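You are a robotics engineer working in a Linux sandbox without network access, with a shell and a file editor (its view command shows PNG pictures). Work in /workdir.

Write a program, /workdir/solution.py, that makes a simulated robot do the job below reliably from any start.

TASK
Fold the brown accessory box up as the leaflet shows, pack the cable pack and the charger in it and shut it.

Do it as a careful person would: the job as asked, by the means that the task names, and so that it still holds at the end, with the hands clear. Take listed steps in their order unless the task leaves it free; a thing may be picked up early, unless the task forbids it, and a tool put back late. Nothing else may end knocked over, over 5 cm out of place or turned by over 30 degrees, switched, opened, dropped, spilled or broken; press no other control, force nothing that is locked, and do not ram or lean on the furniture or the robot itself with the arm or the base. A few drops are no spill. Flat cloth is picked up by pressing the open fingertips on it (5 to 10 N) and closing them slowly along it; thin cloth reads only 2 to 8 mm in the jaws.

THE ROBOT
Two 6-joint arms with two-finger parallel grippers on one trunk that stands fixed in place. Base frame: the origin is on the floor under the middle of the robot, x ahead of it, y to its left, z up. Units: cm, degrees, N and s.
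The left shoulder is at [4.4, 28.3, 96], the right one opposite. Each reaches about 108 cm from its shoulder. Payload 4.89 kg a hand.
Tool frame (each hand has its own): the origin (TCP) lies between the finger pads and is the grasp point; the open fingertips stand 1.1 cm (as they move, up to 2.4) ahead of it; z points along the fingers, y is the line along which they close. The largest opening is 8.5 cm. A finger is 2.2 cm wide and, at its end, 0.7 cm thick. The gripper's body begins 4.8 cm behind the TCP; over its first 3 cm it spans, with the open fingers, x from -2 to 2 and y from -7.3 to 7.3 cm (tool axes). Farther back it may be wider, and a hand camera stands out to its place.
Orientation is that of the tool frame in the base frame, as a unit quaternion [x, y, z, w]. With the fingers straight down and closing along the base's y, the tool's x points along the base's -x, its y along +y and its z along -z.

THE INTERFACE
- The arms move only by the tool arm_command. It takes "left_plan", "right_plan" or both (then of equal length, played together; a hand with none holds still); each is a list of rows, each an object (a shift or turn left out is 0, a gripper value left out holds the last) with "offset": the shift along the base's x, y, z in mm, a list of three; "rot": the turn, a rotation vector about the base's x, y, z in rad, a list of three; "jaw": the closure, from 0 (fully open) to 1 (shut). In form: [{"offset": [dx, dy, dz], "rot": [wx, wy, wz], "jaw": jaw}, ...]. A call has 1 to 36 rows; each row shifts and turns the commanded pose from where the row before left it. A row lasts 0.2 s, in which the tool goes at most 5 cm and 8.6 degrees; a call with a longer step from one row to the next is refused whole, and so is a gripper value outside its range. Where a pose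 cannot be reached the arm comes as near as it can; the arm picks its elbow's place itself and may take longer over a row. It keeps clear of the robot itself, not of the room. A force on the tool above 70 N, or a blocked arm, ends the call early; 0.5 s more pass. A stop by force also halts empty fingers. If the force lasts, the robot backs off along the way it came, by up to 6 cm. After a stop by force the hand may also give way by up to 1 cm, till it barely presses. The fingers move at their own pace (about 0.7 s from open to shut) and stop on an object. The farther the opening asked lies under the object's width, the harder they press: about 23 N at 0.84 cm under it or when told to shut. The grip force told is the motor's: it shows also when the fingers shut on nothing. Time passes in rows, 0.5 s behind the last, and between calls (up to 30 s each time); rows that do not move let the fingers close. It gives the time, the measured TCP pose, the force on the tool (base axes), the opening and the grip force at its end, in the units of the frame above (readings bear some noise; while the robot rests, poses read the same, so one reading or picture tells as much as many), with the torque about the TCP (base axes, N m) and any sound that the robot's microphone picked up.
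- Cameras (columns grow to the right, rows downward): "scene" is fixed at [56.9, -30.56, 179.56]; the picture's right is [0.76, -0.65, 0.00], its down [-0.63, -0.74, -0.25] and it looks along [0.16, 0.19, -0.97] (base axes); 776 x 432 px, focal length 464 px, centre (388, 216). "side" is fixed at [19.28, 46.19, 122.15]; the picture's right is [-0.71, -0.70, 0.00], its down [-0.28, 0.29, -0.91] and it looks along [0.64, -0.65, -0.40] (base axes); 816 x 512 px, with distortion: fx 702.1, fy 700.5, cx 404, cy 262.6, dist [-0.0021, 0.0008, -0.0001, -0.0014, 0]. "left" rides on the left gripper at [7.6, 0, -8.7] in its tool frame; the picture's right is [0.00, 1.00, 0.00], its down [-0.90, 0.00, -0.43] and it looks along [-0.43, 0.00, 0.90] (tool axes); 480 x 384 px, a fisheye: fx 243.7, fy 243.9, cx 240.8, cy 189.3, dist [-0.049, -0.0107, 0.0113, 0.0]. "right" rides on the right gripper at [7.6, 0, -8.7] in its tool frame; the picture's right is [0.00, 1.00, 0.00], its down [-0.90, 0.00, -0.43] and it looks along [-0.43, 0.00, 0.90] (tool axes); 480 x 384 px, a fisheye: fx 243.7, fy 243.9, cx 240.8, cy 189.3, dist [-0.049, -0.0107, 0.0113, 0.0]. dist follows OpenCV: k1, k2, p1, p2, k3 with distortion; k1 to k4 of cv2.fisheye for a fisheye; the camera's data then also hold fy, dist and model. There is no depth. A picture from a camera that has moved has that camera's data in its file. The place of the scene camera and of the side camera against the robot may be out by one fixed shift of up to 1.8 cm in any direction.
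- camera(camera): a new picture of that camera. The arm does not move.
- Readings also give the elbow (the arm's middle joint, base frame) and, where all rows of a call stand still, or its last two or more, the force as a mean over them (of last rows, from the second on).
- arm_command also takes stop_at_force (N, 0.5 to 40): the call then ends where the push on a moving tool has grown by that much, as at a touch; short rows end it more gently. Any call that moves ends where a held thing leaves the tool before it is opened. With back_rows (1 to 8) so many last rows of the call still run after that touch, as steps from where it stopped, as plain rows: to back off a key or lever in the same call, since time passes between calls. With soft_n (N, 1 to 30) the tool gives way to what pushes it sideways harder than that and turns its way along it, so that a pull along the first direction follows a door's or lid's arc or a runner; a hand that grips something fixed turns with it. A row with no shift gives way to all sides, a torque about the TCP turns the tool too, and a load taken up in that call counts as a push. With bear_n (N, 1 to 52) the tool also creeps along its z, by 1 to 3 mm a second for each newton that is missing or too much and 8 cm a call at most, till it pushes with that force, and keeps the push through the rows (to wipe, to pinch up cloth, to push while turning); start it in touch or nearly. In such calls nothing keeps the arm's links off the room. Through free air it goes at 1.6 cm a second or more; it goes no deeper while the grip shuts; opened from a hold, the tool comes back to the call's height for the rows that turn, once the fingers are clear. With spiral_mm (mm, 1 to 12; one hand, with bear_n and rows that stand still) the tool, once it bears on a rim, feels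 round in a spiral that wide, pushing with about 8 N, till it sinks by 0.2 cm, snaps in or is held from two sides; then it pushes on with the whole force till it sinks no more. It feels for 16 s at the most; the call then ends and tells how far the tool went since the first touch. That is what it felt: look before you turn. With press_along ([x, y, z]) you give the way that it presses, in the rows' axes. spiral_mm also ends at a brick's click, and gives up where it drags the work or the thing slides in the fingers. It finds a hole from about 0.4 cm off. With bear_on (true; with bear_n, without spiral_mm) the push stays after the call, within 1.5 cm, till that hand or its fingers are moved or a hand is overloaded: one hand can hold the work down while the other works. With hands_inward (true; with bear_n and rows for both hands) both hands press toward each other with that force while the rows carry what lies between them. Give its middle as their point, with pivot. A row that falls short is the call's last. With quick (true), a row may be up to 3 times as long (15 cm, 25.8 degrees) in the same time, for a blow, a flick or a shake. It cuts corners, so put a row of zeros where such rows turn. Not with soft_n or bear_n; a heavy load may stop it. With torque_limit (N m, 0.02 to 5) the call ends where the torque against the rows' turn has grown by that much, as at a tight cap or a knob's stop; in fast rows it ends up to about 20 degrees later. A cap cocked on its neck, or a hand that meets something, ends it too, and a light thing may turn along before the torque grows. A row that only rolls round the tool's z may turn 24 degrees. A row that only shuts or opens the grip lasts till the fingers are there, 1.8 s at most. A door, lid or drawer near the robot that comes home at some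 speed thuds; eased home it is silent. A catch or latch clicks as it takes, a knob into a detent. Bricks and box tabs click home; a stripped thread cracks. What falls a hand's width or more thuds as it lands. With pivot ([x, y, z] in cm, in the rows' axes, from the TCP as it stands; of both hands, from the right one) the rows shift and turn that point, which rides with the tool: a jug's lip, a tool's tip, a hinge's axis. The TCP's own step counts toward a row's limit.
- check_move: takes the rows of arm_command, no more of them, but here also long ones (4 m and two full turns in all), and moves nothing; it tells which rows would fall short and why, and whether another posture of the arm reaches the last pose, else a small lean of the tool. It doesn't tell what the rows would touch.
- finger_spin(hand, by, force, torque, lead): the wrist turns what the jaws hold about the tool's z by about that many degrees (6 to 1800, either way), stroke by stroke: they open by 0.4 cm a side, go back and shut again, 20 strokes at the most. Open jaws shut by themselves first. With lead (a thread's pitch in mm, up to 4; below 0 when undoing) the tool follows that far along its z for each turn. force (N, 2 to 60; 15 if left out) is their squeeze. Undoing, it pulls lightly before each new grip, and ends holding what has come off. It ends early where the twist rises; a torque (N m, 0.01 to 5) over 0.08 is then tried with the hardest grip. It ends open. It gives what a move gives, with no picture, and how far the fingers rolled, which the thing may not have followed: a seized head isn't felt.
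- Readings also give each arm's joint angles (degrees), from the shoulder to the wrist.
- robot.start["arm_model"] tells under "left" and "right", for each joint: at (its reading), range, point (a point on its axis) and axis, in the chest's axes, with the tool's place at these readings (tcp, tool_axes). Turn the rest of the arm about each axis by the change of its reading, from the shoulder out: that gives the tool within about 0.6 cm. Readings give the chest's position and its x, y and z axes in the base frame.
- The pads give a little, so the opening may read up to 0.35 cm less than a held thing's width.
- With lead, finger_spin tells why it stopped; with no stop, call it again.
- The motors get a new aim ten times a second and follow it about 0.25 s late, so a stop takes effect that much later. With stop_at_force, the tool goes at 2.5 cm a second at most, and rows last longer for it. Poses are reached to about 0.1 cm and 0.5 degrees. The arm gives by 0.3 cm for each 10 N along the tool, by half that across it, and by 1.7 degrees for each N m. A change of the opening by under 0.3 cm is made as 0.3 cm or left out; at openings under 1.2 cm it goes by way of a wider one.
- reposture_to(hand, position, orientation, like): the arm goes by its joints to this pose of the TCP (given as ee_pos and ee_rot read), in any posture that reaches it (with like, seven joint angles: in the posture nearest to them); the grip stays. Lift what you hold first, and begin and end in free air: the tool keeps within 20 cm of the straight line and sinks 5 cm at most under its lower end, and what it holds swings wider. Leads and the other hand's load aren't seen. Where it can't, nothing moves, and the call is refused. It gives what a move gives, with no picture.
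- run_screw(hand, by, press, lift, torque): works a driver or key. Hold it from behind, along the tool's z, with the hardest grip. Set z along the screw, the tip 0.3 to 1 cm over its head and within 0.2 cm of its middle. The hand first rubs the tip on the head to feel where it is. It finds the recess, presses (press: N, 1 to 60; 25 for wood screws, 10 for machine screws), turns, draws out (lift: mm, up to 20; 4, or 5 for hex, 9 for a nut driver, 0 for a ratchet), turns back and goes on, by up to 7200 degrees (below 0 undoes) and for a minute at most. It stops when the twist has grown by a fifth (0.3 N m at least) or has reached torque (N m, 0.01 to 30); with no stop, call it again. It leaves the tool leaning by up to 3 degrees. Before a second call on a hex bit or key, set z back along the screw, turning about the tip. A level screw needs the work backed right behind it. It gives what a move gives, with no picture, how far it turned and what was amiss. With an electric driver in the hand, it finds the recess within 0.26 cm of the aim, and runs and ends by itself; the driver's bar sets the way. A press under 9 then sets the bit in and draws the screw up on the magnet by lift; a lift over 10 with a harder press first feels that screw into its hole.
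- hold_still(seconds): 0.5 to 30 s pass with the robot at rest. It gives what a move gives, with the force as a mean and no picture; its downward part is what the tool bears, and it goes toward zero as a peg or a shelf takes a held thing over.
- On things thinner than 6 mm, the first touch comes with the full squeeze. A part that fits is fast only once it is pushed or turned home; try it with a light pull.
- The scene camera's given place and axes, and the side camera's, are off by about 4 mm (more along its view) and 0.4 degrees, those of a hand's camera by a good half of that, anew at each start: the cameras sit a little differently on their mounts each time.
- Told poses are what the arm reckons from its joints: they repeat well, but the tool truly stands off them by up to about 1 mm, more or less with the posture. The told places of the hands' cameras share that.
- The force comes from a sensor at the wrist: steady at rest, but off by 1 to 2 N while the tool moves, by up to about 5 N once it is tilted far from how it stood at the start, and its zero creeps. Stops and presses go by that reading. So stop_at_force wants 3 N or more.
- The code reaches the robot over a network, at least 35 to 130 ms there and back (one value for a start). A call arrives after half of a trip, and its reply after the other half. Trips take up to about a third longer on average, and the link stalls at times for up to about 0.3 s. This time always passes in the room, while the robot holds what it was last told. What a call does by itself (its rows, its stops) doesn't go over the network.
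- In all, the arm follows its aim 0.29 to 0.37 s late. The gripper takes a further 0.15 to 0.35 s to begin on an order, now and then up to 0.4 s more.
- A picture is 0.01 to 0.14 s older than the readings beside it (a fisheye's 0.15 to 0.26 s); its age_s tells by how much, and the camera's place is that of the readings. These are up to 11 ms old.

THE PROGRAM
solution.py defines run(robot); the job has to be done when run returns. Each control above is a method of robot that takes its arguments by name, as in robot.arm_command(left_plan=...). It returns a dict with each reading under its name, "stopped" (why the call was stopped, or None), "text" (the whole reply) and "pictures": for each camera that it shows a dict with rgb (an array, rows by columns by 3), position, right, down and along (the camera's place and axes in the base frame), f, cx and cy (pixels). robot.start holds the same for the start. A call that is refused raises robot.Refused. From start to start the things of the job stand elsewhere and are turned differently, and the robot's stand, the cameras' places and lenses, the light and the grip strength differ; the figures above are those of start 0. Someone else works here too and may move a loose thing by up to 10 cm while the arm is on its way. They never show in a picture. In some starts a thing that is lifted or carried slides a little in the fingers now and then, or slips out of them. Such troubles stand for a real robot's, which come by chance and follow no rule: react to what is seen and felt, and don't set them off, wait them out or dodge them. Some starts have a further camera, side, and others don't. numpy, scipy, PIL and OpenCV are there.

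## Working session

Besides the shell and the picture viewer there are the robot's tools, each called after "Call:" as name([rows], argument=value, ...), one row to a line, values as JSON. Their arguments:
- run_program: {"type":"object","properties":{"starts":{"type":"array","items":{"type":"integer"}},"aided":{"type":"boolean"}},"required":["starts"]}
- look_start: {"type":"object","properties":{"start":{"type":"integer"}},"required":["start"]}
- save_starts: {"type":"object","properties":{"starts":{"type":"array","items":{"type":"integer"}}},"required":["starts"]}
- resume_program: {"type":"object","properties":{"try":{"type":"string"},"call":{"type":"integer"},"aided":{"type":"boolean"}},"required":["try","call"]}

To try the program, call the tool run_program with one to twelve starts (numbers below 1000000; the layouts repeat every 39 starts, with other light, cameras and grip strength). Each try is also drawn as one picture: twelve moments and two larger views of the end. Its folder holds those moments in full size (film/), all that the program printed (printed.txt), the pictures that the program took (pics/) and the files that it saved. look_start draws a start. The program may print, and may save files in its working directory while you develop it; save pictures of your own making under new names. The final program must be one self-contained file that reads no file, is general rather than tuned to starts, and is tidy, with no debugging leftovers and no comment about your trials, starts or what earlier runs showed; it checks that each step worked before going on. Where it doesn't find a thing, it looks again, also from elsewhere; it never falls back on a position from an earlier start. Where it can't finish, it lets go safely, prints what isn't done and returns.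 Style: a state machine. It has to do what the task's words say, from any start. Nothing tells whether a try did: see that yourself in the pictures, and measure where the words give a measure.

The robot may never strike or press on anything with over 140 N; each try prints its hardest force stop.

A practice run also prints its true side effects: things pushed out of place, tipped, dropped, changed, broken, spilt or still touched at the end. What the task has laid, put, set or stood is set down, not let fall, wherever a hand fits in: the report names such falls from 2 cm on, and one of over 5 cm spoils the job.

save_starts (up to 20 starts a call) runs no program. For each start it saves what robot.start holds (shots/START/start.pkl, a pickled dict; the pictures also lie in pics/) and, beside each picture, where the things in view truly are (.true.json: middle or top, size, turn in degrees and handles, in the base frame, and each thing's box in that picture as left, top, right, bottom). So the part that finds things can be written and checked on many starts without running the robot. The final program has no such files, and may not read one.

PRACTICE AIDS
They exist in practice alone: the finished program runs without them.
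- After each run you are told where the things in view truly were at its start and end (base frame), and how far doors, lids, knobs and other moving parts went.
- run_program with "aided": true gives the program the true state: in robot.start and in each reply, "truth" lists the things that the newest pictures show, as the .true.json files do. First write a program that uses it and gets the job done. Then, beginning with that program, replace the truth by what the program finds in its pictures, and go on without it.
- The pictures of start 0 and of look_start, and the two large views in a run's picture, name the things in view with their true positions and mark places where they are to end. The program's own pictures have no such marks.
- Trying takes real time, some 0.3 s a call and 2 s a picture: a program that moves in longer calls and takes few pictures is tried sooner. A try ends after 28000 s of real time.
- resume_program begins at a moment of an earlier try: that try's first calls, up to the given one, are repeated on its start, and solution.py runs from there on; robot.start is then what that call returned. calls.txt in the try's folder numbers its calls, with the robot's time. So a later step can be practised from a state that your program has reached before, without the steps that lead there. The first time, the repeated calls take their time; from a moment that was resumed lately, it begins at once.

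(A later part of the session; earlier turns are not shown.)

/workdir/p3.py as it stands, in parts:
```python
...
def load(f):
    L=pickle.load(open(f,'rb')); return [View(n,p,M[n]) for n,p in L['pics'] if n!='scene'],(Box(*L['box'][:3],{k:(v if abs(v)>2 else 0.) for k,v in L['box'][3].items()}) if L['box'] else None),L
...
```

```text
truly, parts that move: brown accessory box right back ear turns from 90 (shut) to 0 (open) degrees: 0 at the start, -68 to 145 on the way, 89.5 at the end; brown accessory box inner wall turns from 90 (shut) to 0 (open) degrees: -0 at the start, -0 to 98.9 on the way, 88.1 at the end; brown accessory box right side turns from 90 (shut) to 0 (open) degrees: 0 at the start, 0 to 157.7 on the way, 89.7 at the end; brown accessory box right lid wing turns from 90 (shut) to 0 (open) degrees: 0 at the start, 0 to 165.5 on the way, 96.6 at the end; brown accessory box wall top turns from 90 (shut) to 0 (open) degrees: -0 at the start, -0 to 98.2 on the way, 91.2 at the end; brown accessory box right front ear turns from 90 (shut) to 0 (open) degrees: -0 at the start, -68.1 to 143.8 on the way, 89.6 at the end; brown accessory box front wall turns from 90 (shut) to 0 (open) degrees: -0 at the start, -0 to 90.4 on the way, 89.5 at the end; brown accessory box back wall turns from 90 (shut) to 0 (open) degrees: -0 at the start, -0.2 to 90.5 on the way, 87.7 at the end
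Trouble in packing the cable pack and the charger: stopped in row 6 (left hand): the force on the tool changed by as much as was asked; the commanded pose now lies on the row's line, as far along as the tool got

start 114: the program ran to its end; ended at 613 s after 266 calls; force stops 0; side effects: none; picture: runs/055_start114/film.png
truly, at the start (base frame, cm): brown accessory box middle [77.3, -8.6, 74.1], turned -175.0 degrees; cable pack middle [91.2, 27.3, 75.0], turned 138.0 degrees; brown accessory box inside top [77.3, -8.8, 74.3], turned -175.0 degrees; charger middle [80.5, 24.0, 75.1], turned -7.0 degrees; brown accessory box right side middle [64.5, -9.7, 74.1], turned to 0.0 degrees (shut 90.0, open 0.0); brown accessory box right back ear middle [65.4, -20.4, 74.1], turned to 0.0 degrees (shut 90.0, open 0.0); brown accessory box right front ear middle [63.7, 1.1, 74.1], turned to -0.0 degrees (shut 90.0, open 0.0); brown accessory box right lid wing middle [67.3, -31.0, 74.1], turned to 0.0 degrees (shut 90.0, open 0.0); brown accessory box back wall middle [78.2, -19.4, 74.1], turned to -0.0 degrees (shut 90.0, open 0.0); brown accessory box front wall middle [76.4, 2.2, 74.1], turned to -0.0 degrees (shut 90.0, open 0.0); brown accessory box wall top middle [76.2, 5.1, 74.1], turned to -0.0 degrees (shut 90.0, open 0.0); brown accessory box lid middle [79.0, -29.7, 74.1], turned to 0.0 degrees (shut 90.0, open 0.0); brown accessory box inner wall middle [76.0, 8.1, 74.1], turned to -0.0 degrees (shut 90.0, open 0.0)
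truly, at the end (base frame, cm): brown accessory box middle [69.1, -6.7, 74.1], turned -180.0 degrees; cable pack middle [66.3, -7.0, 75.3], turned 0.0 degrees; brown accessory box inside top [69.1, -6.8, 74.3], turned -180.0 degrees; charger middle [73.6, -6.9, 75.4], turned 90.0 degrees; brown accessory box wall top middle [69.1, 1.2, 79.5], turned to 89.9 degrees (shut 90.0, open 0.0); brown accessory box lid middle [69.1, -7.4, 79.3], turned to 93.6 degrees (shut 90.0, open 0.0); brown accessory box back wall middle [69.1, -14.9, 76.8], turned to 87.7 degrees (shut 90.0, open 0.0); brown accessory box front wall middle [69.1, 1.5, 76.8], turned to 89.5 degrees (shut 90.0, open 0.0); brown accessory box inner wall middle [69.1, 0.8, 76.8], turned to 89.3 degrees (shut 90.0, open 0.0); brown accessory box lid flap middle [69.1, 0.4, 76.9], turned to 86.2 degrees (shut 90.0, open 0.0); brown accessory box left back ear middle [76.3, -14.5, 76.8], turned to 89.5 degrees (shut 90.0, open 0.0); brown accessory box left front ear middle [76.3, 1.2, 76.8], turned to 89.6 degrees (shut 90.0, open 0.0); brown accessory box right back ear middle [61.9, -14.5, 76.8], turned to 89.5 degrees (shut 90.0, open 0.0); brown accessory box right front ear middle [61.8, 1.2, 76.8], turned to 89.6 degrees (shut 90.0, open 0.0); brown accessory box left lid wing middle [78.6, -7.1, 77.2], turned to 95.0 degrees (shut 90.0, open 0.0); brown accessory box left side middle [79.2, -6.7, 76.8], turned to 89.5 degrees (shut 90.0, open 0.0)
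truly, parts that move: brown accessory box right side turns from 90 (shut) to 0 (open) degrees: 0 at the start, 0 to 157.2 on the way, 89.8 at the end; brown accessory box right back ear turns from 90 (shut) to 0 (open) degrees: 0 at the start, -66.2 to 146.2 on the way, 89.5 at the end; brown accessory box right front ear turns from 90 (shut) to 0 (open) degrees: -0 at the start, -66.3 to 144.9 on the way, 89.6 at the end; brown accessory box right lid wing turns from 90 (shut) to 0 (open) degrees: 0 at the start, 0 to 163.7 on the way, 95.6 at the end; brown accessory box back wall turns from 90 (shut) to 0 (open) degrees: -0 at the start, -0 to 90.5 on the way, 87.7 at the end; brown accessory box front wall turns from 90 (shut) to 0 (open) degrees: -0 at the start, -0 to 90.5 on the way, 89.5 at the end; brown accessory box wall top turns from 90 (shut) to 0 (open) degrees: -0 at the start, -0 to 98.1 on the way, 89.9 at the end; brown accessory box lid turns from 90 (shut) to 0 (open) degrees: 0 at the start, 0 to 93.6 on the way, 93.6 at the end
Trouble in packing the cable pack and the charger: stopped in row 6 (left hand): the force on the tool changed by as much as was asked; the commanded pose now lies on the row's line, as far along as the tool got

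start 115: the program ran to its end; ended at 635 s after 276 calls; force stops 0; side effects: none; picture: runs/055_start115/film.png
truly, at the start (base frame, cm): brown accessory box middle [74.1, -22.2, 74.1], turned -156.0 degrees; cable pack middle [88.3, 33.1, 75.0], turned -116.0 degrees; brown accessory box inside top [74.1, -22.3, 74.3], turned -156.0 degrees; charger middle [71.2, 16.0, 75.1], turned 47.0 degrees; brown accessory box right side middle [62.4, -27.5, 74.1], turned to 0.0 degrees (shut 90.0, open 0.0); brown accessory box right front ear middle [58.0, -17.7, 74.1], turned to -0.0 degrees (shut 90.0, open 0.0); brown accessory box right back ear middle [66.9, -37.3, 74.1], turned to 0.0 degrees (shut 90.0, open 0.0); brown accessory box front wall middle [69.6, -12.3, 74.1], turned to -0.0 degrees (shut 90.0, open 0.0); brown accessory box back wall middle [78.6, -32.0, 74.1], turned to -0.0 degrees (shut 90.0, open 0.0); brown accessory box wall top middle [68.3, -9.6, 74.1], turned to -0.0 degrees (shut 90.0, open 0.0); brown accessory box inner wall middle [67.1, -6.9, 74.1], turned to -0.0 degrees (shut 90.0, open 0.0); brown accessory box right lid wing middle [72.3, -46.6, 74.1], turned to 0.0 degrees (shut 90.0, open 0.0); brown accessory box lid middle [82.8, -41.4, 74.1], turned to 0.0 degrees (shut 90.0, open 0.0); brown accessory box left side middle [85.7, -16.9, 74.1], turned to 0.0 degrees (shut 90.0, open 0.0); brown accessory box left front ear middle [81.3, -7.1, 74.1], turned to -0.0 degrees (shut 90.0, open 0.0); brown accessory box left back ear middle [90.2, -26.7, 74.1], turned to 0.0 degrees (shut 90.0, open 0.0)
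truly, at the end (base frame, cm): brown accessory box middle [69.3, -6.6, 74.1], turned -180.0 degrees; cable pack middle [66.7, -6.8, 75.3], turned -180.0 degrees; brown accessory box inside top [69.3, -6.8, 74.3], turned -180.0 degrees; charger middle [73.6, -6.7, 75.4], turned 90.0 degrees; brown accessory box wall top middle [69.3, 1.3, 79.5], turned to 89.5 degrees (shut 90.0, open 0.0); brown accessory box lid middle [69.3, -7.3, 79.3], turned to 93.1 degrees (shut 90.0, open 0.0); brown accessory box back wall middle [69.4, -14.9, 76.8], turned to 87.7 degrees (shut 90.0, open 0.0); brown accessory box lid flap middle [69.3, 0.4, 77.0], turned to 86.6 degrees (shut 90.0, open 0.0); brown accessory box front wall middle [69.3, 1.6, 76.8], turned to 89.5 degrees (shut 90.0, open 0.0); brown accessory box inner wall middle [69.3, 0.9, 76.9], turned to 89.7 degrees (shut 90.0, open 0.0); brown accessory box left back ear middle [76.6, -14.4, 76.8], turned to 89.5 degrees (shut 90.0, open 0.0); brown accessory box left front ear middle [76.5, 1.3, 76.8], turned to 89.6 degrees (shut 90.0, open 0.0); brown accessory box right back ear middle [62.1, -14.5, 76.8], turned to 89.5 degrees (shut 90.0, open 0.0); brown accessory box right front ear middle [62.0, 1.2, 76.8], turned to 89.6 degrees (shut 90.0, open 0.0); brown accessory box left lid wing middle [78.8, -6.9, 77.3], turned to 96.0 degrees (shut 90.0, open 0.0); brown accessory box left side middle [79.5, -6.5, 76.8], turned to 90.0 degrees (shut 90.0, open 0.0)
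truly, parts that move: brown accessory box right side turns from 90 (shut) to 0 (open) degrees: 0 at the start, 0 to 158.2 on the way, 89.9 at the end; brown accessory box right front ear turns from 90 (shut) to 0 (open) degrees: -0 at the start, -69.6 to 144.1 on the way, 89.6 at the end; brown accessory box right back ear turns from 90 (shut) to 0 (open) degrees: 0 at the start, -69.6 to 146.4 on the way, 89.5 at the end; brown accessory box front wall turns from 90 (shut) to 0 (open) degrees: -0 at the start, -0 to 90.4 on the way, 89.5 at the end; brown accessory box back wall turns from 90 (shut) to 0 (open) degrees: -0 at the start, -0 to 90.5 on the way, 87.7 at the end; brown accessory box wall top turns from 90 (shut) to 0 (open) degrees: -0 at the start, -0 to 98.1 on the way, 89.5 at the end; brown accessory box inner wall turns from 90 (shut) to 0 (open) degrees: -0 at the start, -0 to 109.2 on the way, 89.7 at the end; brown accessory box right lid wing turns from 90 (shut) to 0 (open) degrees: 0 at the start, 0 to 164.3 on the way, 96 at the end

start 116: the program ran to its end; ended at 682 s after 301 calls; force stops 0; side effects: none; picture: runs/055_start116/film.png
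truly, at the start (base frame, cm): brown accessory box middle [73.7, -29.9, 74.1], turned -174.0 degrees; cable pack middle [85.5, -4.7, 75.0], turned -94.0 degrees; brown accessory box inside top [73.7, -30.1, 74.3], turned -174.0 degrees; charger middle [67.7, 13.3, 75.1], turned -138.0 degrees; brown accessory box right back ear middle [62.1, -42.0, 74.1], turned to 0.0 degrees (shut 90.0, open 0.0); brown accessory box right lid wing middle [64.3, -52.5, 74.1], turned to 0.0 degrees (shut 90.0, open 0.0); brown accessory box inner wall middle [71.9, -13.3, 74.1], turned to -0.0 degrees (shut 90.0, open 0.0); brown accessory box right side middle [60.9, -31.3, 74.1], turned to 0.0 degrees (shut 90.0, open 0.0); brown accessory box wall top middle [72.2, -16.2, 74.1], turned to -0.0 degrees (shut 90.0, open 0.0); brown accessory box back wall middle [74.8, -40.7, 74.1], turned to -0.0 degrees (shut 90.0, open 0.0); brown accessory box lid middle [75.9, -50.9, 74.1], turned to 0.0 degrees (shut 90.0, open 0.0); brown accessory box front wall middle [72.5, -19.2, 74.1], turned to -0.0 degrees (shut 90.0, open 0.0); brown accessory box right front ear middle [59.8, -20.6, 74.1], turned to -0.0 degrees (shut 90.0, open 0.0); brown accessory box lid flap middle [76.9, -60.7, 74.1], turned to 0.0 degrees (shut 90.0, open 0.0); brown accessory box left front ear middle [85.3, -17.9, 74.1], turned to -0.0 degrees (shut 90.0, open 0.0); brown accessory box left lid wing middle [87.6, -50.0, 74.1], turned to 0.0 degrees (shut 90.0, open 0.0)
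truly, at the end (base frame, cm): brown accessory box middle [64.1, -6.5, 74.1], turned 180.0 degrees; cable pack middle [61.4, -6.9, 75.3], turned 180.0 degrees; brown accessory box inside top [64.1, -6.7, 74.3], turned 180.0 degrees; charger middle [68.6, -6.8, 75.4], turned -90.0 degrees; brown accessory box wall top middle [64.1, 1.3, 79.5], turned to 88.6 degrees (shut 90.0, open 0.0); brown accessory box lid flap middle [64.1, 0.5, 77.1], turned to 87.0 degrees (shut 90.0, open 0.0); brown accessory box lid middle [64.1, -7.2, 79.4], turned to 92.7 degrees (shut 90.0, open 0.0); brown accessory box front wall middle [64.1, 1.7, 76.8], turned to 89.5 degrees (shut 90.0, open 0.0); brown accessory box inner wall middle [64.1, 0.9, 76.9], turned to 90.6 degrees (shut 90.0, open 0.0); brown accessory box back wall middle [64.1, -14.8, 76.8], turned to 87.7 degrees (shut 90.0, open 0.0); brown accessory box left front ear middle [71.4, 1.3, 76.8], turned to 89.6 degrees (shut 90.0, open 0.0); brown accessory box left back ear middle [71.3, -14.4, 76.8], turned to 89.5 degrees (shut 90.0, open 0.0); brown accessory box right front ear middle [56.9, 1.3, 76.8], turned to 89.6 degrees (shut 90.0, open 0.0); brown accessory box right back ear middle [56.9, -14.4, 76.8], turned to 89.5 degrees (shut 90.0, open 0.0); brown accessory box left lid wing middle [73.6, -6.9, 77.4], turned to 95.4 degrees (shut 90.0, open 0.0); brown accessory box left side middle [74.3, -6.5, 76.8], turned to 89.8 degrees (shut 90.0, open 0.0)
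truly, parts that move: brown accessory box right back ear turns from 90 (shut) to 0 (open) degrees: 0 at the start, -67.4 to 146.3 on the way, 89.5 at the end; brown accessory box right lid wing turns from 90 (shut) to 0 (open) degrees: 0 at the start, 0 to 162.6 on the way, 95 at the end; brown accessory box inner wall turns from 90 (shut) to 0 (open) degrees: -0 at the start, -0 to 109.1 on the way, 90.6 at the end; brown accessory box right side turns from 90 (shut) to 0 (open) degrees: 0 at the start, 0 to 157.5 on the way, 89.9 at the end; brown accessory box wall top turns from 90 (shut) to 0 (open) degrees: -0 at the start, -0 to 98.2 on the way, 88.6 at the end; brown accessory box back wall turns from 90 (shut) to 0 (open) degrees: -0 at the start, -0.1 to 90.5 on the way, 87.7 at the end; brown accessory box lid turns from 90 (shut) to 0 (open) degrees: 0 at the start, 0 to 92.7 on the way, 92.7 at the end; brown accessory box front wall turns from 90 (shut) to 0 (open) degrees: -0 at the start, -0 to 90.5 on the way, 89.5 at the end
Trouble in folding the sides: stopped in row 5 (left hand): the held thing left the tool; the commanded pose is now the measured one
Trouble in packing the cable pack and the charger: stopped in row 7 (left hand): the held thing left the tool; the commanded pose is now the measured one

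start 117: the program ran to its end; ended at 673 s after 286 calls; force stops 0; side effects: none; picture: runs/055_start117/film.png
truly, at the start (base frame, cm): brown accessory box middle [82.8, -26.2, 74.1], turned 173.0 degrees; cable pack middle [85.7, 13.0, 75.0], turned -83.0 degrees; brown accessory box inside top [82.8, -26.3, 74.3], turned 173.0 degrees; charger middle [70.9, 13.4, 75.1], turned 25.0 degrees; brown accessory box right back ear middle [68.7, -35.2, 74.1], turned to 0.0 degrees (shut 90.0, open 0.0); brown accessory box right lid wing middle [68.4, -45.9, 74.1], turned to 0.0 degrees (shut 90.0, open 0.0); brown accessory box back wall middle [81.4, -36.9, 74.1], turned to -0.0 degrees (shut 90.0, open 0.0); brown accessory box lid middle [80.1, -47.1, 74.1], turned to 0.0 degrees (shut 90.0, open 0.0); brown accessory box right side middle [70.1, -24.5, 74.1], turned to 0.0 degrees (shut 90.0, open 0.0); brown accessory box lid flap middle [78.8, -56.9, 74.1], turned to 0.0 degrees (shut 90.0, open 0.0); brown accessory box left lid wing middle [91.7, -49.0, 74.1], turned to 0.0 degrees (shut 90.0, open 0.0); brown accessory box right front ear middle [71.5, -13.8, 74.1], turned to -0.0 degrees (shut 90.0, open 0.0); brown accessory box left back ear middle [94.1, -38.5, 74.1], turned to 0.0 degrees (shut 90.0, open 0.0); brown accessory box front wall middle [84.2, -15.4, 74.1], turned to -0.0 degrees (shut 90.0, open 0.0); brown accessory box left side middle [95.5, -27.8, 74.1], turned to 0.0 degrees (shut 90.0, open 0.0); brown accessory box wall top middle [84.6, -12.5, 74.1], turned to -0.0 degrees (shut 90.0, open 0.0)
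truly, at the end (base frame, cm): brown accessory box middle [73.9, -6.6, 74.1], turned -180.0 degrees; cable pack middle [71.3, -6.9, 75.3], turned -179.0 degrees; brown accessory box inside top [73.9, -6.7, 74.3], turned -180.0 degrees; charger middle [78.4, -6.8, 75.4], turned 90.0 degrees; brown accessory box wall top middle [73.9, 1.3, 79.5], turned to 89.4 degrees (shut 90.0, open 0.0); brown accessory box lid middle [74.0, -7.3, 79.3], turned to 93.4 degrees (shut 90.0, open 0.0); brown accessory box front wall middle [73.9, 1.6, 76.8], turned to 89.5 degrees (shut 90.0, open 0.0); brown accessory box back wall middle [74.0, -14.8, 76.8], turned to 87.7 degrees (shut 90.0, open 0.0); brown accessory box lid flap middle [73.9, 0.5, 76.9], turned to 86.4 degrees (shut 90.0, open 0.0); brown accessory box inner wall middle [73.9, 0.9, 76.9], turned to 89.8 degrees (shut 90.0, open 0.0); brown accessory box left front ear middle [81.2, 1.3, 76.8], turned to 89.6 degrees (shut 90.0, open 0.0); brown accessory box left back ear middle [81.2, -14.4, 76.8], turned to 89.5 degrees (shut 90.0, open 0.0); brown accessory box right back ear middle [66.8, -14.4, 76.8], turned to 89.5 degrees (shut 90.0, open 0.0); brown accessory box right front ear middle [66.7, 1.3, 76.8], turned to 89.6 degrees (shut 90.0, open 0.0); brown accessory box left lid wing middle [83.5, -6.9, 77.3], turned to 95.6 degrees (shut 90.0, open 0.0); brown accessory box left side middle [84.1, -6.5, 76.8], turned to 89.6 degrees (shut 90.0, open 0.0)
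truly, parts that move: brown accessory box right back ear turns from 90 (shut) to 0 (open) degrees: 0 at the start, -68.4 to 145.5 on the way, 89.5 at the end; brown accessory box right lid wing turns from 90 (shut) to 0 (open) degrees: 0 at the start, 0 to 163.4 on the way, 95.4 at the end; brown accessory box back wall turns from 90 (shut) to 0 (open) degrees: -0 at the start, -0 to 90.5 on the way, 87.7 at the end; brown accessory box lid turns from 90 (shut) to 0 (open) degrees: 0 at the start, 0 to 93.4 on the way, 93.4 at the end; brown accessory box right side turns from 90 (shut) to 0 (open) degrees: 0 at the start, 0 to 157.8 on the way, 89.8 at the end; brown accessory box lid flap turns from 90 (shut) to 0 (open) degrees: 0 at the start, 0 to 116.5 on the way, 86.4 at the end; brown accessory box left lid wing turns from 90 (shut) to 0 (open) degrees: 0 at the start, 0 to 164.1 on the way, 95.6 at the end; brown accessory box right front ear turns from 90 (shut) to 0 (open) degrees: -0 at the start, -67.6 to 145.5 on the way, 89.6 at the end

start 119: the program ran to its end; ended at 669 s after 282 calls; force stops 0; side effects: none; picture: runs/055_start119/film.png
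truly, at the start (base frame, cm): brown accessory box middle [75.1, -22.2, 74.1], turned -14.0 degrees; cable pack middle [90.9, 21.3, 75.0], turned 145.0 degrees; brown accessory box inside top [75.1, -22.0, 74.3], turned -14.0 degrees; charger middle [65.6, 14.3, 75.1], turned 149.0 degrees; brown accessory box front wall middle [72.4, -32.7, 74.1], turned to -0.0 degrees (shut 90.0, open 0.0); brown accessory box wall top middle [71.7, -35.6, 74.1], turned to -0.0 degrees (shut 90.0, open 0.0); brown accessory box left front ear middle [60.0, -29.5, 74.1], turned to -0.0 degrees (shut 90.0, open 0.0); brown accessory box inner wall middle [71.0, -38.5, 74.1], turned to -0.0 degrees (shut 90.0, open 0.0); brown accessory box left side middle [62.7, -19.1, 74.1], turned to 0.0 degrees (shut 90.0, open 0.0); brown accessory box right front ear middle [84.9, -35.8, 74.1], turned to -0.0 degrees (shut 90.0, open 0.0); brown accessory box right side middle [87.5, -25.4, 74.1], turned to 0.0 degrees (shut 90.0, open 0.0); brown accessory box back wall middle [77.7, -11.7, 74.1], turned to -0.0 degrees (shut 90.0, open 0.0); brown accessory box left back ear middle [65.3, -8.7, 74.1], turned to 0.0 degrees (shut 90.0, open 0.0); brown accessory box left lid wing middle [68.9, 1.5, 74.1], turned to 0.0 degrees (shut 90.0, open 0.0); brown accessory box lid flap middle [82.7, 7.8, 74.1], turned to 0.0 degrees (shut 90.0, open 0.0); brown accessory box right back ear middle [90.1, -14.9, 74.1], turned to 0.0 degrees (shut 90.0, open 0.0)
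truly, at the end (base frame, cm): brown accessory box middle [69.3, -6.7, 74.1], turned -179.0 degrees; cable pack middle [66.6, -7.2, 75.3], turned 1.0 degrees; brown accessory box inside top [69.3, -6.9, 74.3], turned -179.0 degrees; charger middle [73.7, -6.9, 75.4], turned 90.0 degrees; brown accessory box wall top middle [69.2, 1.2, 79.5], turned to 88.4 degrees (shut 90.0, open 0.0); brown accessory box lid middle [69.3, -7.4, 79.3], turned to 93.1 degrees (shut 90.0, open 0.0); brown accessory box back wall middle [69.3, -14.9, 76.8], turned to 87.7 degrees (shut 90.0, open 0.0); brown accessory box lid flap middle [69.2, 0.3, 77.0], turned to 86.7 degrees (shut 90.0, open 0.0); brown accessory box front wall middle [69.2, 1.5, 76.8], turned to 89.5 degrees (shut 90.0, open 0.0); brown accessory box inner wall middle [69.2, 0.8, 76.9], turned to 90.8 degrees (shut 90.0, open 0.0); brown accessory box left back ear middle [76.6, -14.5, 76.8], turned to 89.5 degrees (shut 90.0, open 0.0); brown accessory box left front ear middle [76.4, 1.2, 76.8], turned to 89.6 degrees (shut 90.0, open 0.0); brown accessory box right back ear middle [62.1, -14.6, 76.8], turned to 89.5 degrees (shut 90.0, open 0.0); brown accessory box right front ear middle [62.0, 1.1, 76.8], turned to 89.6 degrees (shut 90.0, open 0.0); brown accessory box left lid wing middle [78.8, -7.0, 77.3], turned to 95.6 degrees (shut 90.0, open 0.0); brown accessory box left side middle [79.4, -6.6, 76.8], turned to 89.7 degrees (shut 90.0, open 0.0)
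truly, parts that move: brown accessory box front wall turns from 90 (shut) to 0 (open) degrees: -0 at the start, -0 to 90.2 on the way, 89.5 at the end; brown accessory box wall top turns from 90 (shut) to 0 (open) degrees: -0 at the start, -0 to 97.9 on the way, 88.4 at the end; brown accessory box left front ear turns from 90 (shut) to 0 (open) degrees: -0 at the start, -69.1 to 143.7 on the way, 89.6 at the end; brown accessory box inner wall turns from 90 (shut) to 0 (open) degrees: -0 at the start, -0 to 109 on the way, 90.8 at the end; brown accessory box left side turns from 90 (shut) to 0 (open) degrees: 0 at the start, 0 to 158 on the way, 89.7 at the end; brown accessory box right front ear turns from 90 (shut) to 0 (open) degrees: -0 at the start, -66.8 to 145.8 on the way, 89.6 at the end; brown accessory box right side turns from 90 (shut) to 0 (open) degrees: 0 at the start, 0 to 157.4 on the way, 89.7 at the end; brown accessory box back wall turns from 90 (shut) to 0 (open) degrees: -0 at the start, -0.1 to 90.5 on the way, 87.7 at the end

start 122: the program ran to its end; ended at 645 s after 293 calls; force stops 0; side effects: none; picture: runs/055_start122/film.png
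truly, at the start (base frame, cm): brown accessory box middle [64.1, -29.9, 74.1], turned 154.0 degrees; cable pack middle [78.0, -3.6, 75.0], turned 177.0 degrees; brown accessory box inside top [64.0, -30.0, 74.3], turned 154.0 degrees; charger middle [56.0, 8.7, 75.1], turned -85.0 degrees; brown accessory box right lid wing middle [44.0, -43.9, 74.1], turned to 0.0 degrees (shut 90.0, open 0.0); brown accessory box right back ear middle [47.8, -33.8, 74.1], turned to 0.0 degrees (shut 90.0, open 0.0); brown accessory box lid middle [54.7, -48.8, 74.1], turned to -0.0 degrees (shut 90.0, open 0.0); brown accessory box back wall middle [59.3, -39.6, 74.1], turned to -0.0 degrees (shut 90.0, open 0.0); brown accessory box lid flap middle [50.3, -57.6, 74.1], turned to 0.0 degrees (shut 90.0, open 0.0); brown accessory box right side middle [52.6, -24.2, 74.1], turned to 0.0 degrees (shut 90.0, open 0.0); brown accessory box left lid wing middle [65.1, -54.3, 74.1], turned to 0.0 degrees (shut 90.0, open 0.0); brown accessory box right front ear middle [57.4, -14.5, 74.1], turned to -0.0 degrees (shut 90.0, open 0.0); brown accessory box left back ear middle [70.8, -45.2, 74.1], turned to 0.0 degrees (shut 90.0, open 0.0); brown accessory box inner wall middle [71.6, -14.9, 74.1], turned to -0.0 degrees (shut 90.0, open 0.0); brown accessory box wall top middle [70.2, -17.5, 74.1], turned to -0.0 degrees (shut 90.0, open 0.0); brown accessory box left side middle [75.6, -35.6, 74.1], turned to -0.0 degrees (shut 90.0, open 0.0)
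truly, at the end (base frame, cm): brown accessory box middle [60.1, -6.6, 74.1], turned 180.0 degrees; cable pack middle [57.5, -7.0, 75.3], turned 180.0 degrees; brown accessory box inside top [60.1, -6.8, 74.3], turned 180.0 degrees; charger middle [64.6, -6.9, 75.4], turned -91.0 degrees; brown accessory box wall top middle [60.2, 1.2, 79.5], turned to 88.9 degrees (shut 90.0, open 0.0); brown accessory box lid middle [60.1, -7.3, 79.4], turned to 92.8 degrees (shut 90.0, open 0.0); brown accessory box lid flap middle [60.2, 0.4, 77.1], turned to 86.9 degrees (shut 90.0, open 0.0); brown accessory box back wall middle [60.1, -14.9, 76.8], turned to 87.7 degrees (shut 90.0, open 0.0); brown accessory box front wall middle [60.2, 1.6, 76.8], turned to 89.5 degrees (shut 90.0, open 0.0); brown accessory box inner wall middle [60.2, 0.8, 76.9], turned to 90.4 degrees (shut 90.0, open 0.0); brown accessory box left back ear middle [67.3, -14.5, 76.8], turned to 89.5 degrees (shut 90.0, open 0.0); brown accessory box left front ear middle [67.4, 1.2, 76.8], turned to 89.6 degrees (shut 90.0, open 0.0); brown accessory box right back ear middle [52.9, -14.4, 76.8], turned to 89.5 degrees (shut 90.0, open 0.0); brown accessory box right front ear middle [52.9, 1.2, 76.8], turned to 89.6 degrees (shut 90.0, open 0.0); brown accessory box left lid wing middle [69.6, -7.0, 77.3], turned to 95.7 degrees (shut 90.0, open 0.0); brown accessory box left side middle [70.3, -6.7, 76.8], turned to 89.7 degrees (shut 90.0, open 0.0)
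truly, parts that move: brown accessory box right lid wing turns from 90 (shut) to 0 (open) degrees: 0 at the start, 0 to 166 on the way, 96.9 at the end; brown accessory box right back ear turns from 90 (shut) to 0 (open) degrees: 0 at the start, -70.3 to 144.1 on the way, 89.5 at the end; brown accessory box lid turns from 90 (shut) to 0 (open) degrees: -0 at the start, -0 to 92.8 on the way, 92.8 at the end; brown accessory box back wall turns from 90 (shut) to 0 (open) degrees: -0 at the start, -0 to 90.5 on the way, 87.7 at the end; brown accessory box lid flap turns from 90 (shut) to 0 (open) degrees: 0 at the start, 0 to 116.7 on the way, 86.9 at the end; brown accessory box right side turns from 90 (shut) to 0 (open) degrees: 0 at the start, 0 to 158.4 on the way, 89.3 at the end; brown accessory box left lid wing turns from 90 (shut) to 0 (open) degrees: 0 at the start, 0 to 163.8 on the way, 95.7 at the end; brown accessory box right front ear turns from 90 (shut) to 0 (open) degrees: -0 at the start, -70.4 to 143.7 on the way, 89.6 at the end

start 130: the program ran to its end; ended at 660 s after 283 calls; force stops 0; side effects: none; picture: runs/055_start130/film.png
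truly, at the start (base frame, cm): brown accessory box middle [75.6, -17.9, 74.1], turned 177.0 degrees; cable pack middle [79.5, 20.7, 75.0], turned 41.0 degrees; brown accessory box inside top [75.6, -18.1, 74.3], turned 177.0 degrees; charger middle [64.3, 18.8, 75.1], turned 128.0 degrees; brown accessory box right back ear middle [62.4, -28.1, 74.1], turned to 0.0 degrees (shut 90.0, open 0.0); brown accessory box right side middle [62.8, -17.4, 74.1], turned to 0.0 degrees (shut 90.0, open 0.0); brown accessory box right lid wing middle [62.9, -38.9, 74.1], turned to 0.0 degrees (shut 90.0, open 0.0); brown accessory box inner wall middle [76.4, -1.2, 74.1], turned to -0.0 degrees (shut 90.0, open 0.0); brown accessory box right front ear middle [63.3, -6.6, 74.1], turned to -0.0 degrees (shut 90.0, open 0.0); brown accessory box back wall middle [75.1, -28.8, 74.1], turned to -0.0 degrees (shut 90.0, open 0.0); brown accessory box wall top middle [76.2, -4.1, 74.1], turned to -0.0 degrees (shut 90.0, open 0.0); brown accessory box front wall middle [76.1, -7.1, 74.1], turned to -0.0 degrees (shut 90.0, open 0.0); brown accessory box lid middle [74.7, -39.1, 74.1], turned to 0.0 degrees (shut 90.0, open 0.0); brown accessory box lid flap middle [74.2, -48.9, 74.1], turned to 0.0 degrees (shut 90.0, open 0.0); brown accessory box left back ear middle [87.9, -29.3, 74.1], turned to 0.0 degrees (shut 90.0, open 0.0); brown accessory box left side middle [88.4, -18.5, 74.1], turned to 0.0 degrees (shut 90.0, open 0.0)
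truly, at the end (base frame, cm): brown accessory box middle [64.3, -6.6, 74.1], turned 180.0 degrees; cable pack middle [61.7, -6.9, 75.3], turned 0.0 degrees; brown accessory box inside top [64.3, -6.8, 74.3], turned 180.0 degrees; charger middle [68.7, -6.9, 75.4], turned 90.0 degrees; brown accessory box wall top middle [64.3, 1.2, 79.5], turned to 89.6 degrees (shut 90.0, open 0.0); brown accessory box lid middle [64.3, -7.3, 79.4], turned to 92.6 degrees (shut 90.0, open 0.0); brown accessory box lid flap middle [64.3, 0.4, 77.2], turned to 87.1 degrees (shut 90.0, open 0.0); brown accessory box front wall middle [64.3, 1.6, 76.8], turned to 89.5 degrees (shut 90.0, open 0.0); brown accessory box back wall middle [64.3, -14.9, 76.8], turned to 87.6 degrees (shut 90.0, open 0.0); brown accessory box inner wall middle [64.3, 0.9, 76.8], turned to 89.6 degrees (shut 90.0, open 0.0); brown accessory box left front ear middle [71.5, 1.2, 76.8], turned to 89.6 degrees (shut 90.0, open 0.0); brown accessory box left back ear middle [71.5, -14.5, 76.8], turned to 89.5 degrees (shut 90.0, open 0.0); brown accessory box right back ear middle [57.1, -14.5, 76.8], turned to 89.5 degrees (shut 90.0, open 0.0); brown accessory box right front ear middle [57.1, 1.2, 76.8], turned to 89.6 degrees (shut 90.0, open 0.0); brown accessory box left lid wing middle [73.8, -7.0, 77.4], turned to 94.7 degrees (shut 90.0, open 0.0); brown accessory box left side middle [74.5, -6.6, 76.8], turned to 89.8 degrees (shut 90.0, open 0.0)
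truly, parts that move: brown accessory box right back ear turns from 90 (shut) to 0 (open) degrees: 0 at the start, -68.9 to 144.9 on the way, 89.5 at the end; brown accessory box right side turns from 90 (shut) to 0 (open) degrees: 0 at the start, 0 to 158 on the way, 89.6 at the end; brown accessory box right lid wing turns from 90 (shut) to 0 (open) degrees: 0 at the start, 0 to 165.2 on the way, 96.4 at the end; brown accessory box inner wall turns from 90 (shut) to 0 (open) degrees: -0 at the start, -0 to 109 on the way, 89.6 at the end; brown accessory box right front ear turns from 90 (shut) to 0 (open) degrees: -0 at the start, -68.9 to 145.4 on the way, 89.6 at the end; brown accessory box back wall turns from 90 (shut) to 0 (open) degrees: -0 at the start, -0.3 to 90.5 on the way, 87.6 at the end; brown accessory box wall top turns from 90 (shut) to 0 (open) degrees: -0 at the start, -0 to 97.9 on the way, 89.6 at the end; brown accessory box front wall turns from 90 (shut) to 0 (open) degrees: -0 at the start, -0 to 90.3 on the way, 89.5 at the end
```

View /workdir/runs/055_start116/film.png

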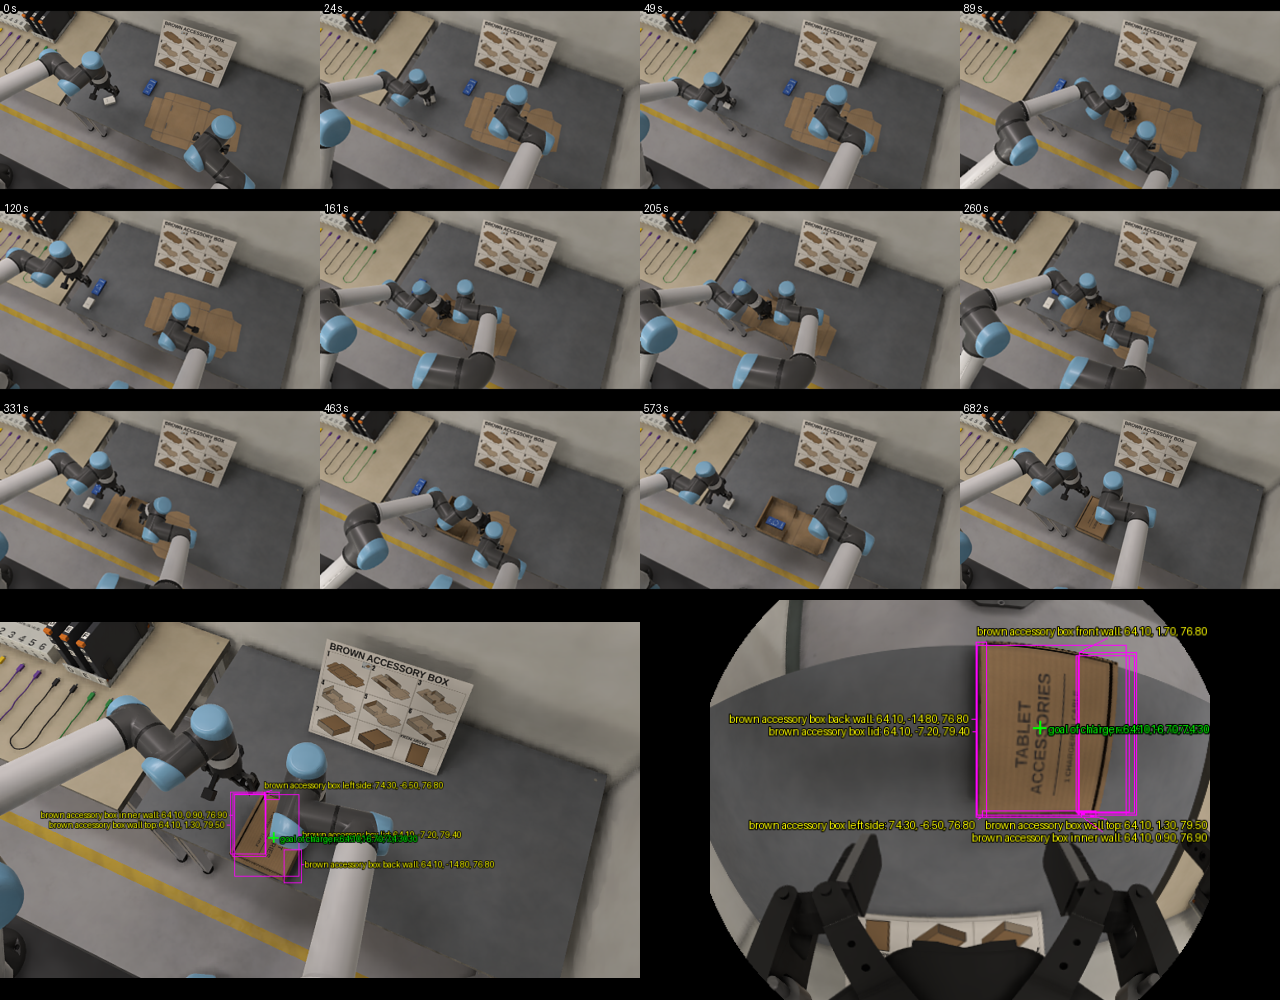

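```bash
cd /workdir && for s in 113 114 116; do echo == $s; grep -v "s arm_command$\|s camera$\|s hold_still$" runs/055_start$s/calls.txt | cut -c1-200; ls runs/055_start$s/pics | grep png | tail -22 | tr '\n' ' '; echo; done; sed -n 225,262p runs/055_start113/calls.txt | tr '\n' ';' | cut -c1-1500
```

```text
== 113
239_right.png 249_left.png 250_right.png 254_right.png 263_left.png 264_right.png 266_left.png 267_right.png 269_left.png 276_left.png 277_right.png 279_left.png 288_left.png 289_right.png 292_left.png 301_left.png 302_right.png 304_left.png 305_right.png 310_right.png 333_left.png 334_right.png 
== 114
215_right.png 225_left.png 226_right.png 230_right.png 239_left.png 240_right.png 242_left.png 243_right.png 245_left.png 252_left.png 253_right.png 255_left.png 265_left.png 266_right.png 268_left.png 278_left.png 279_right.png 281_left.png 282_right.png 286_right.png 309_left.png 310_right.png 
== 116
251_right.png 261_left.png 262_right.png 267_right.png 275_left.png 276_right.png 279_left.png 280_right.png 282_left.png 291_left.png 292_right.png 294_left.png 303_left.png 304_right.png 306_left.png 316_left.png 317_right.png 319_left.png 320_right.png 324_right.png 347_left.png 348_right.png 
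225 529.4 s camera;226 532.0 s arm_command;227 532.1 s camera;228 533.8 s arm_command;229 535.3 s arm_command;230 537.4 s arm_command;231 540.8 s arm_command;232 543.1 s arm_command;233 543.2 s camera;234 543.4 s camera;235 546.1 s arm_command;236 546.2 s camera;237 547.6 s arm_command;238 549.1 s arm_command;239 551.1 s arm_command;240 553.7 s arm_command;241 557.7 s arm_command;242 562.3 s arm_command;243 564.0 s arm_command;244 569.6 s arm_command;245 569.7 s camera;246 569.8 s camera;247 572.5 s arm_command;248 572.6 s camera;249 574.3 s arm_command;250 575.8 s arm_command;251 578.0 s arm_command;252 580.6 s arm_command;253 584.1 s arm_command;254 588.7 s arm_command;255 590.5 s arm_command;256 594.5 s arm_command;257 594.6 s camera;258 594.7 s camera;259 596.4 s arm_command;260 596.5 s camera;261 596.6 s camera;262 602.7 s arm_command;
```

```bash
cd /workdir && python - <<'EOF'
from PIL import Image
import json
rows=[[f'runs/055_start113/pics/{n}_left' for n in (266,269,276,279)],[f'runs/055_start114/pics/{n}_left' for n in (242,245,252,255)]]
W,H=400,320
im=Image.new('RGB',(4*W,2*H))
for i,r in enumerate(rows):
    for j,p in enumerate(r):
        im.paste(Image.open(p+'.png').resize((W,H)),(j*W,i*H)); print(p,json.load(open(p+'.json')).get('position'))
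im.save('/tmp/m.png')
EOF
```

```text
runs/055_start113/pics/266_left [68.66, 3.97, 105.96]
runs/055_start113/pics/269_left [63.15, 23.45, 95.0]
runs/055_start113/pics/276_left [68.57, 3.94, 106.01]
runs/055_start113/pics/279_left [63.13, 16.04, 95.03]
runs/055_start114/pics/242_left [63.82, 3.91, 106.1]
runs/055_start114/pics/245_left [85.58, 22.19, 95.05]
runs/055_start114/pics/252_left [63.89, 3.96, 106.06]
runs/055_start114/pics/255_left [86.66, 12.8, 94.44]
```

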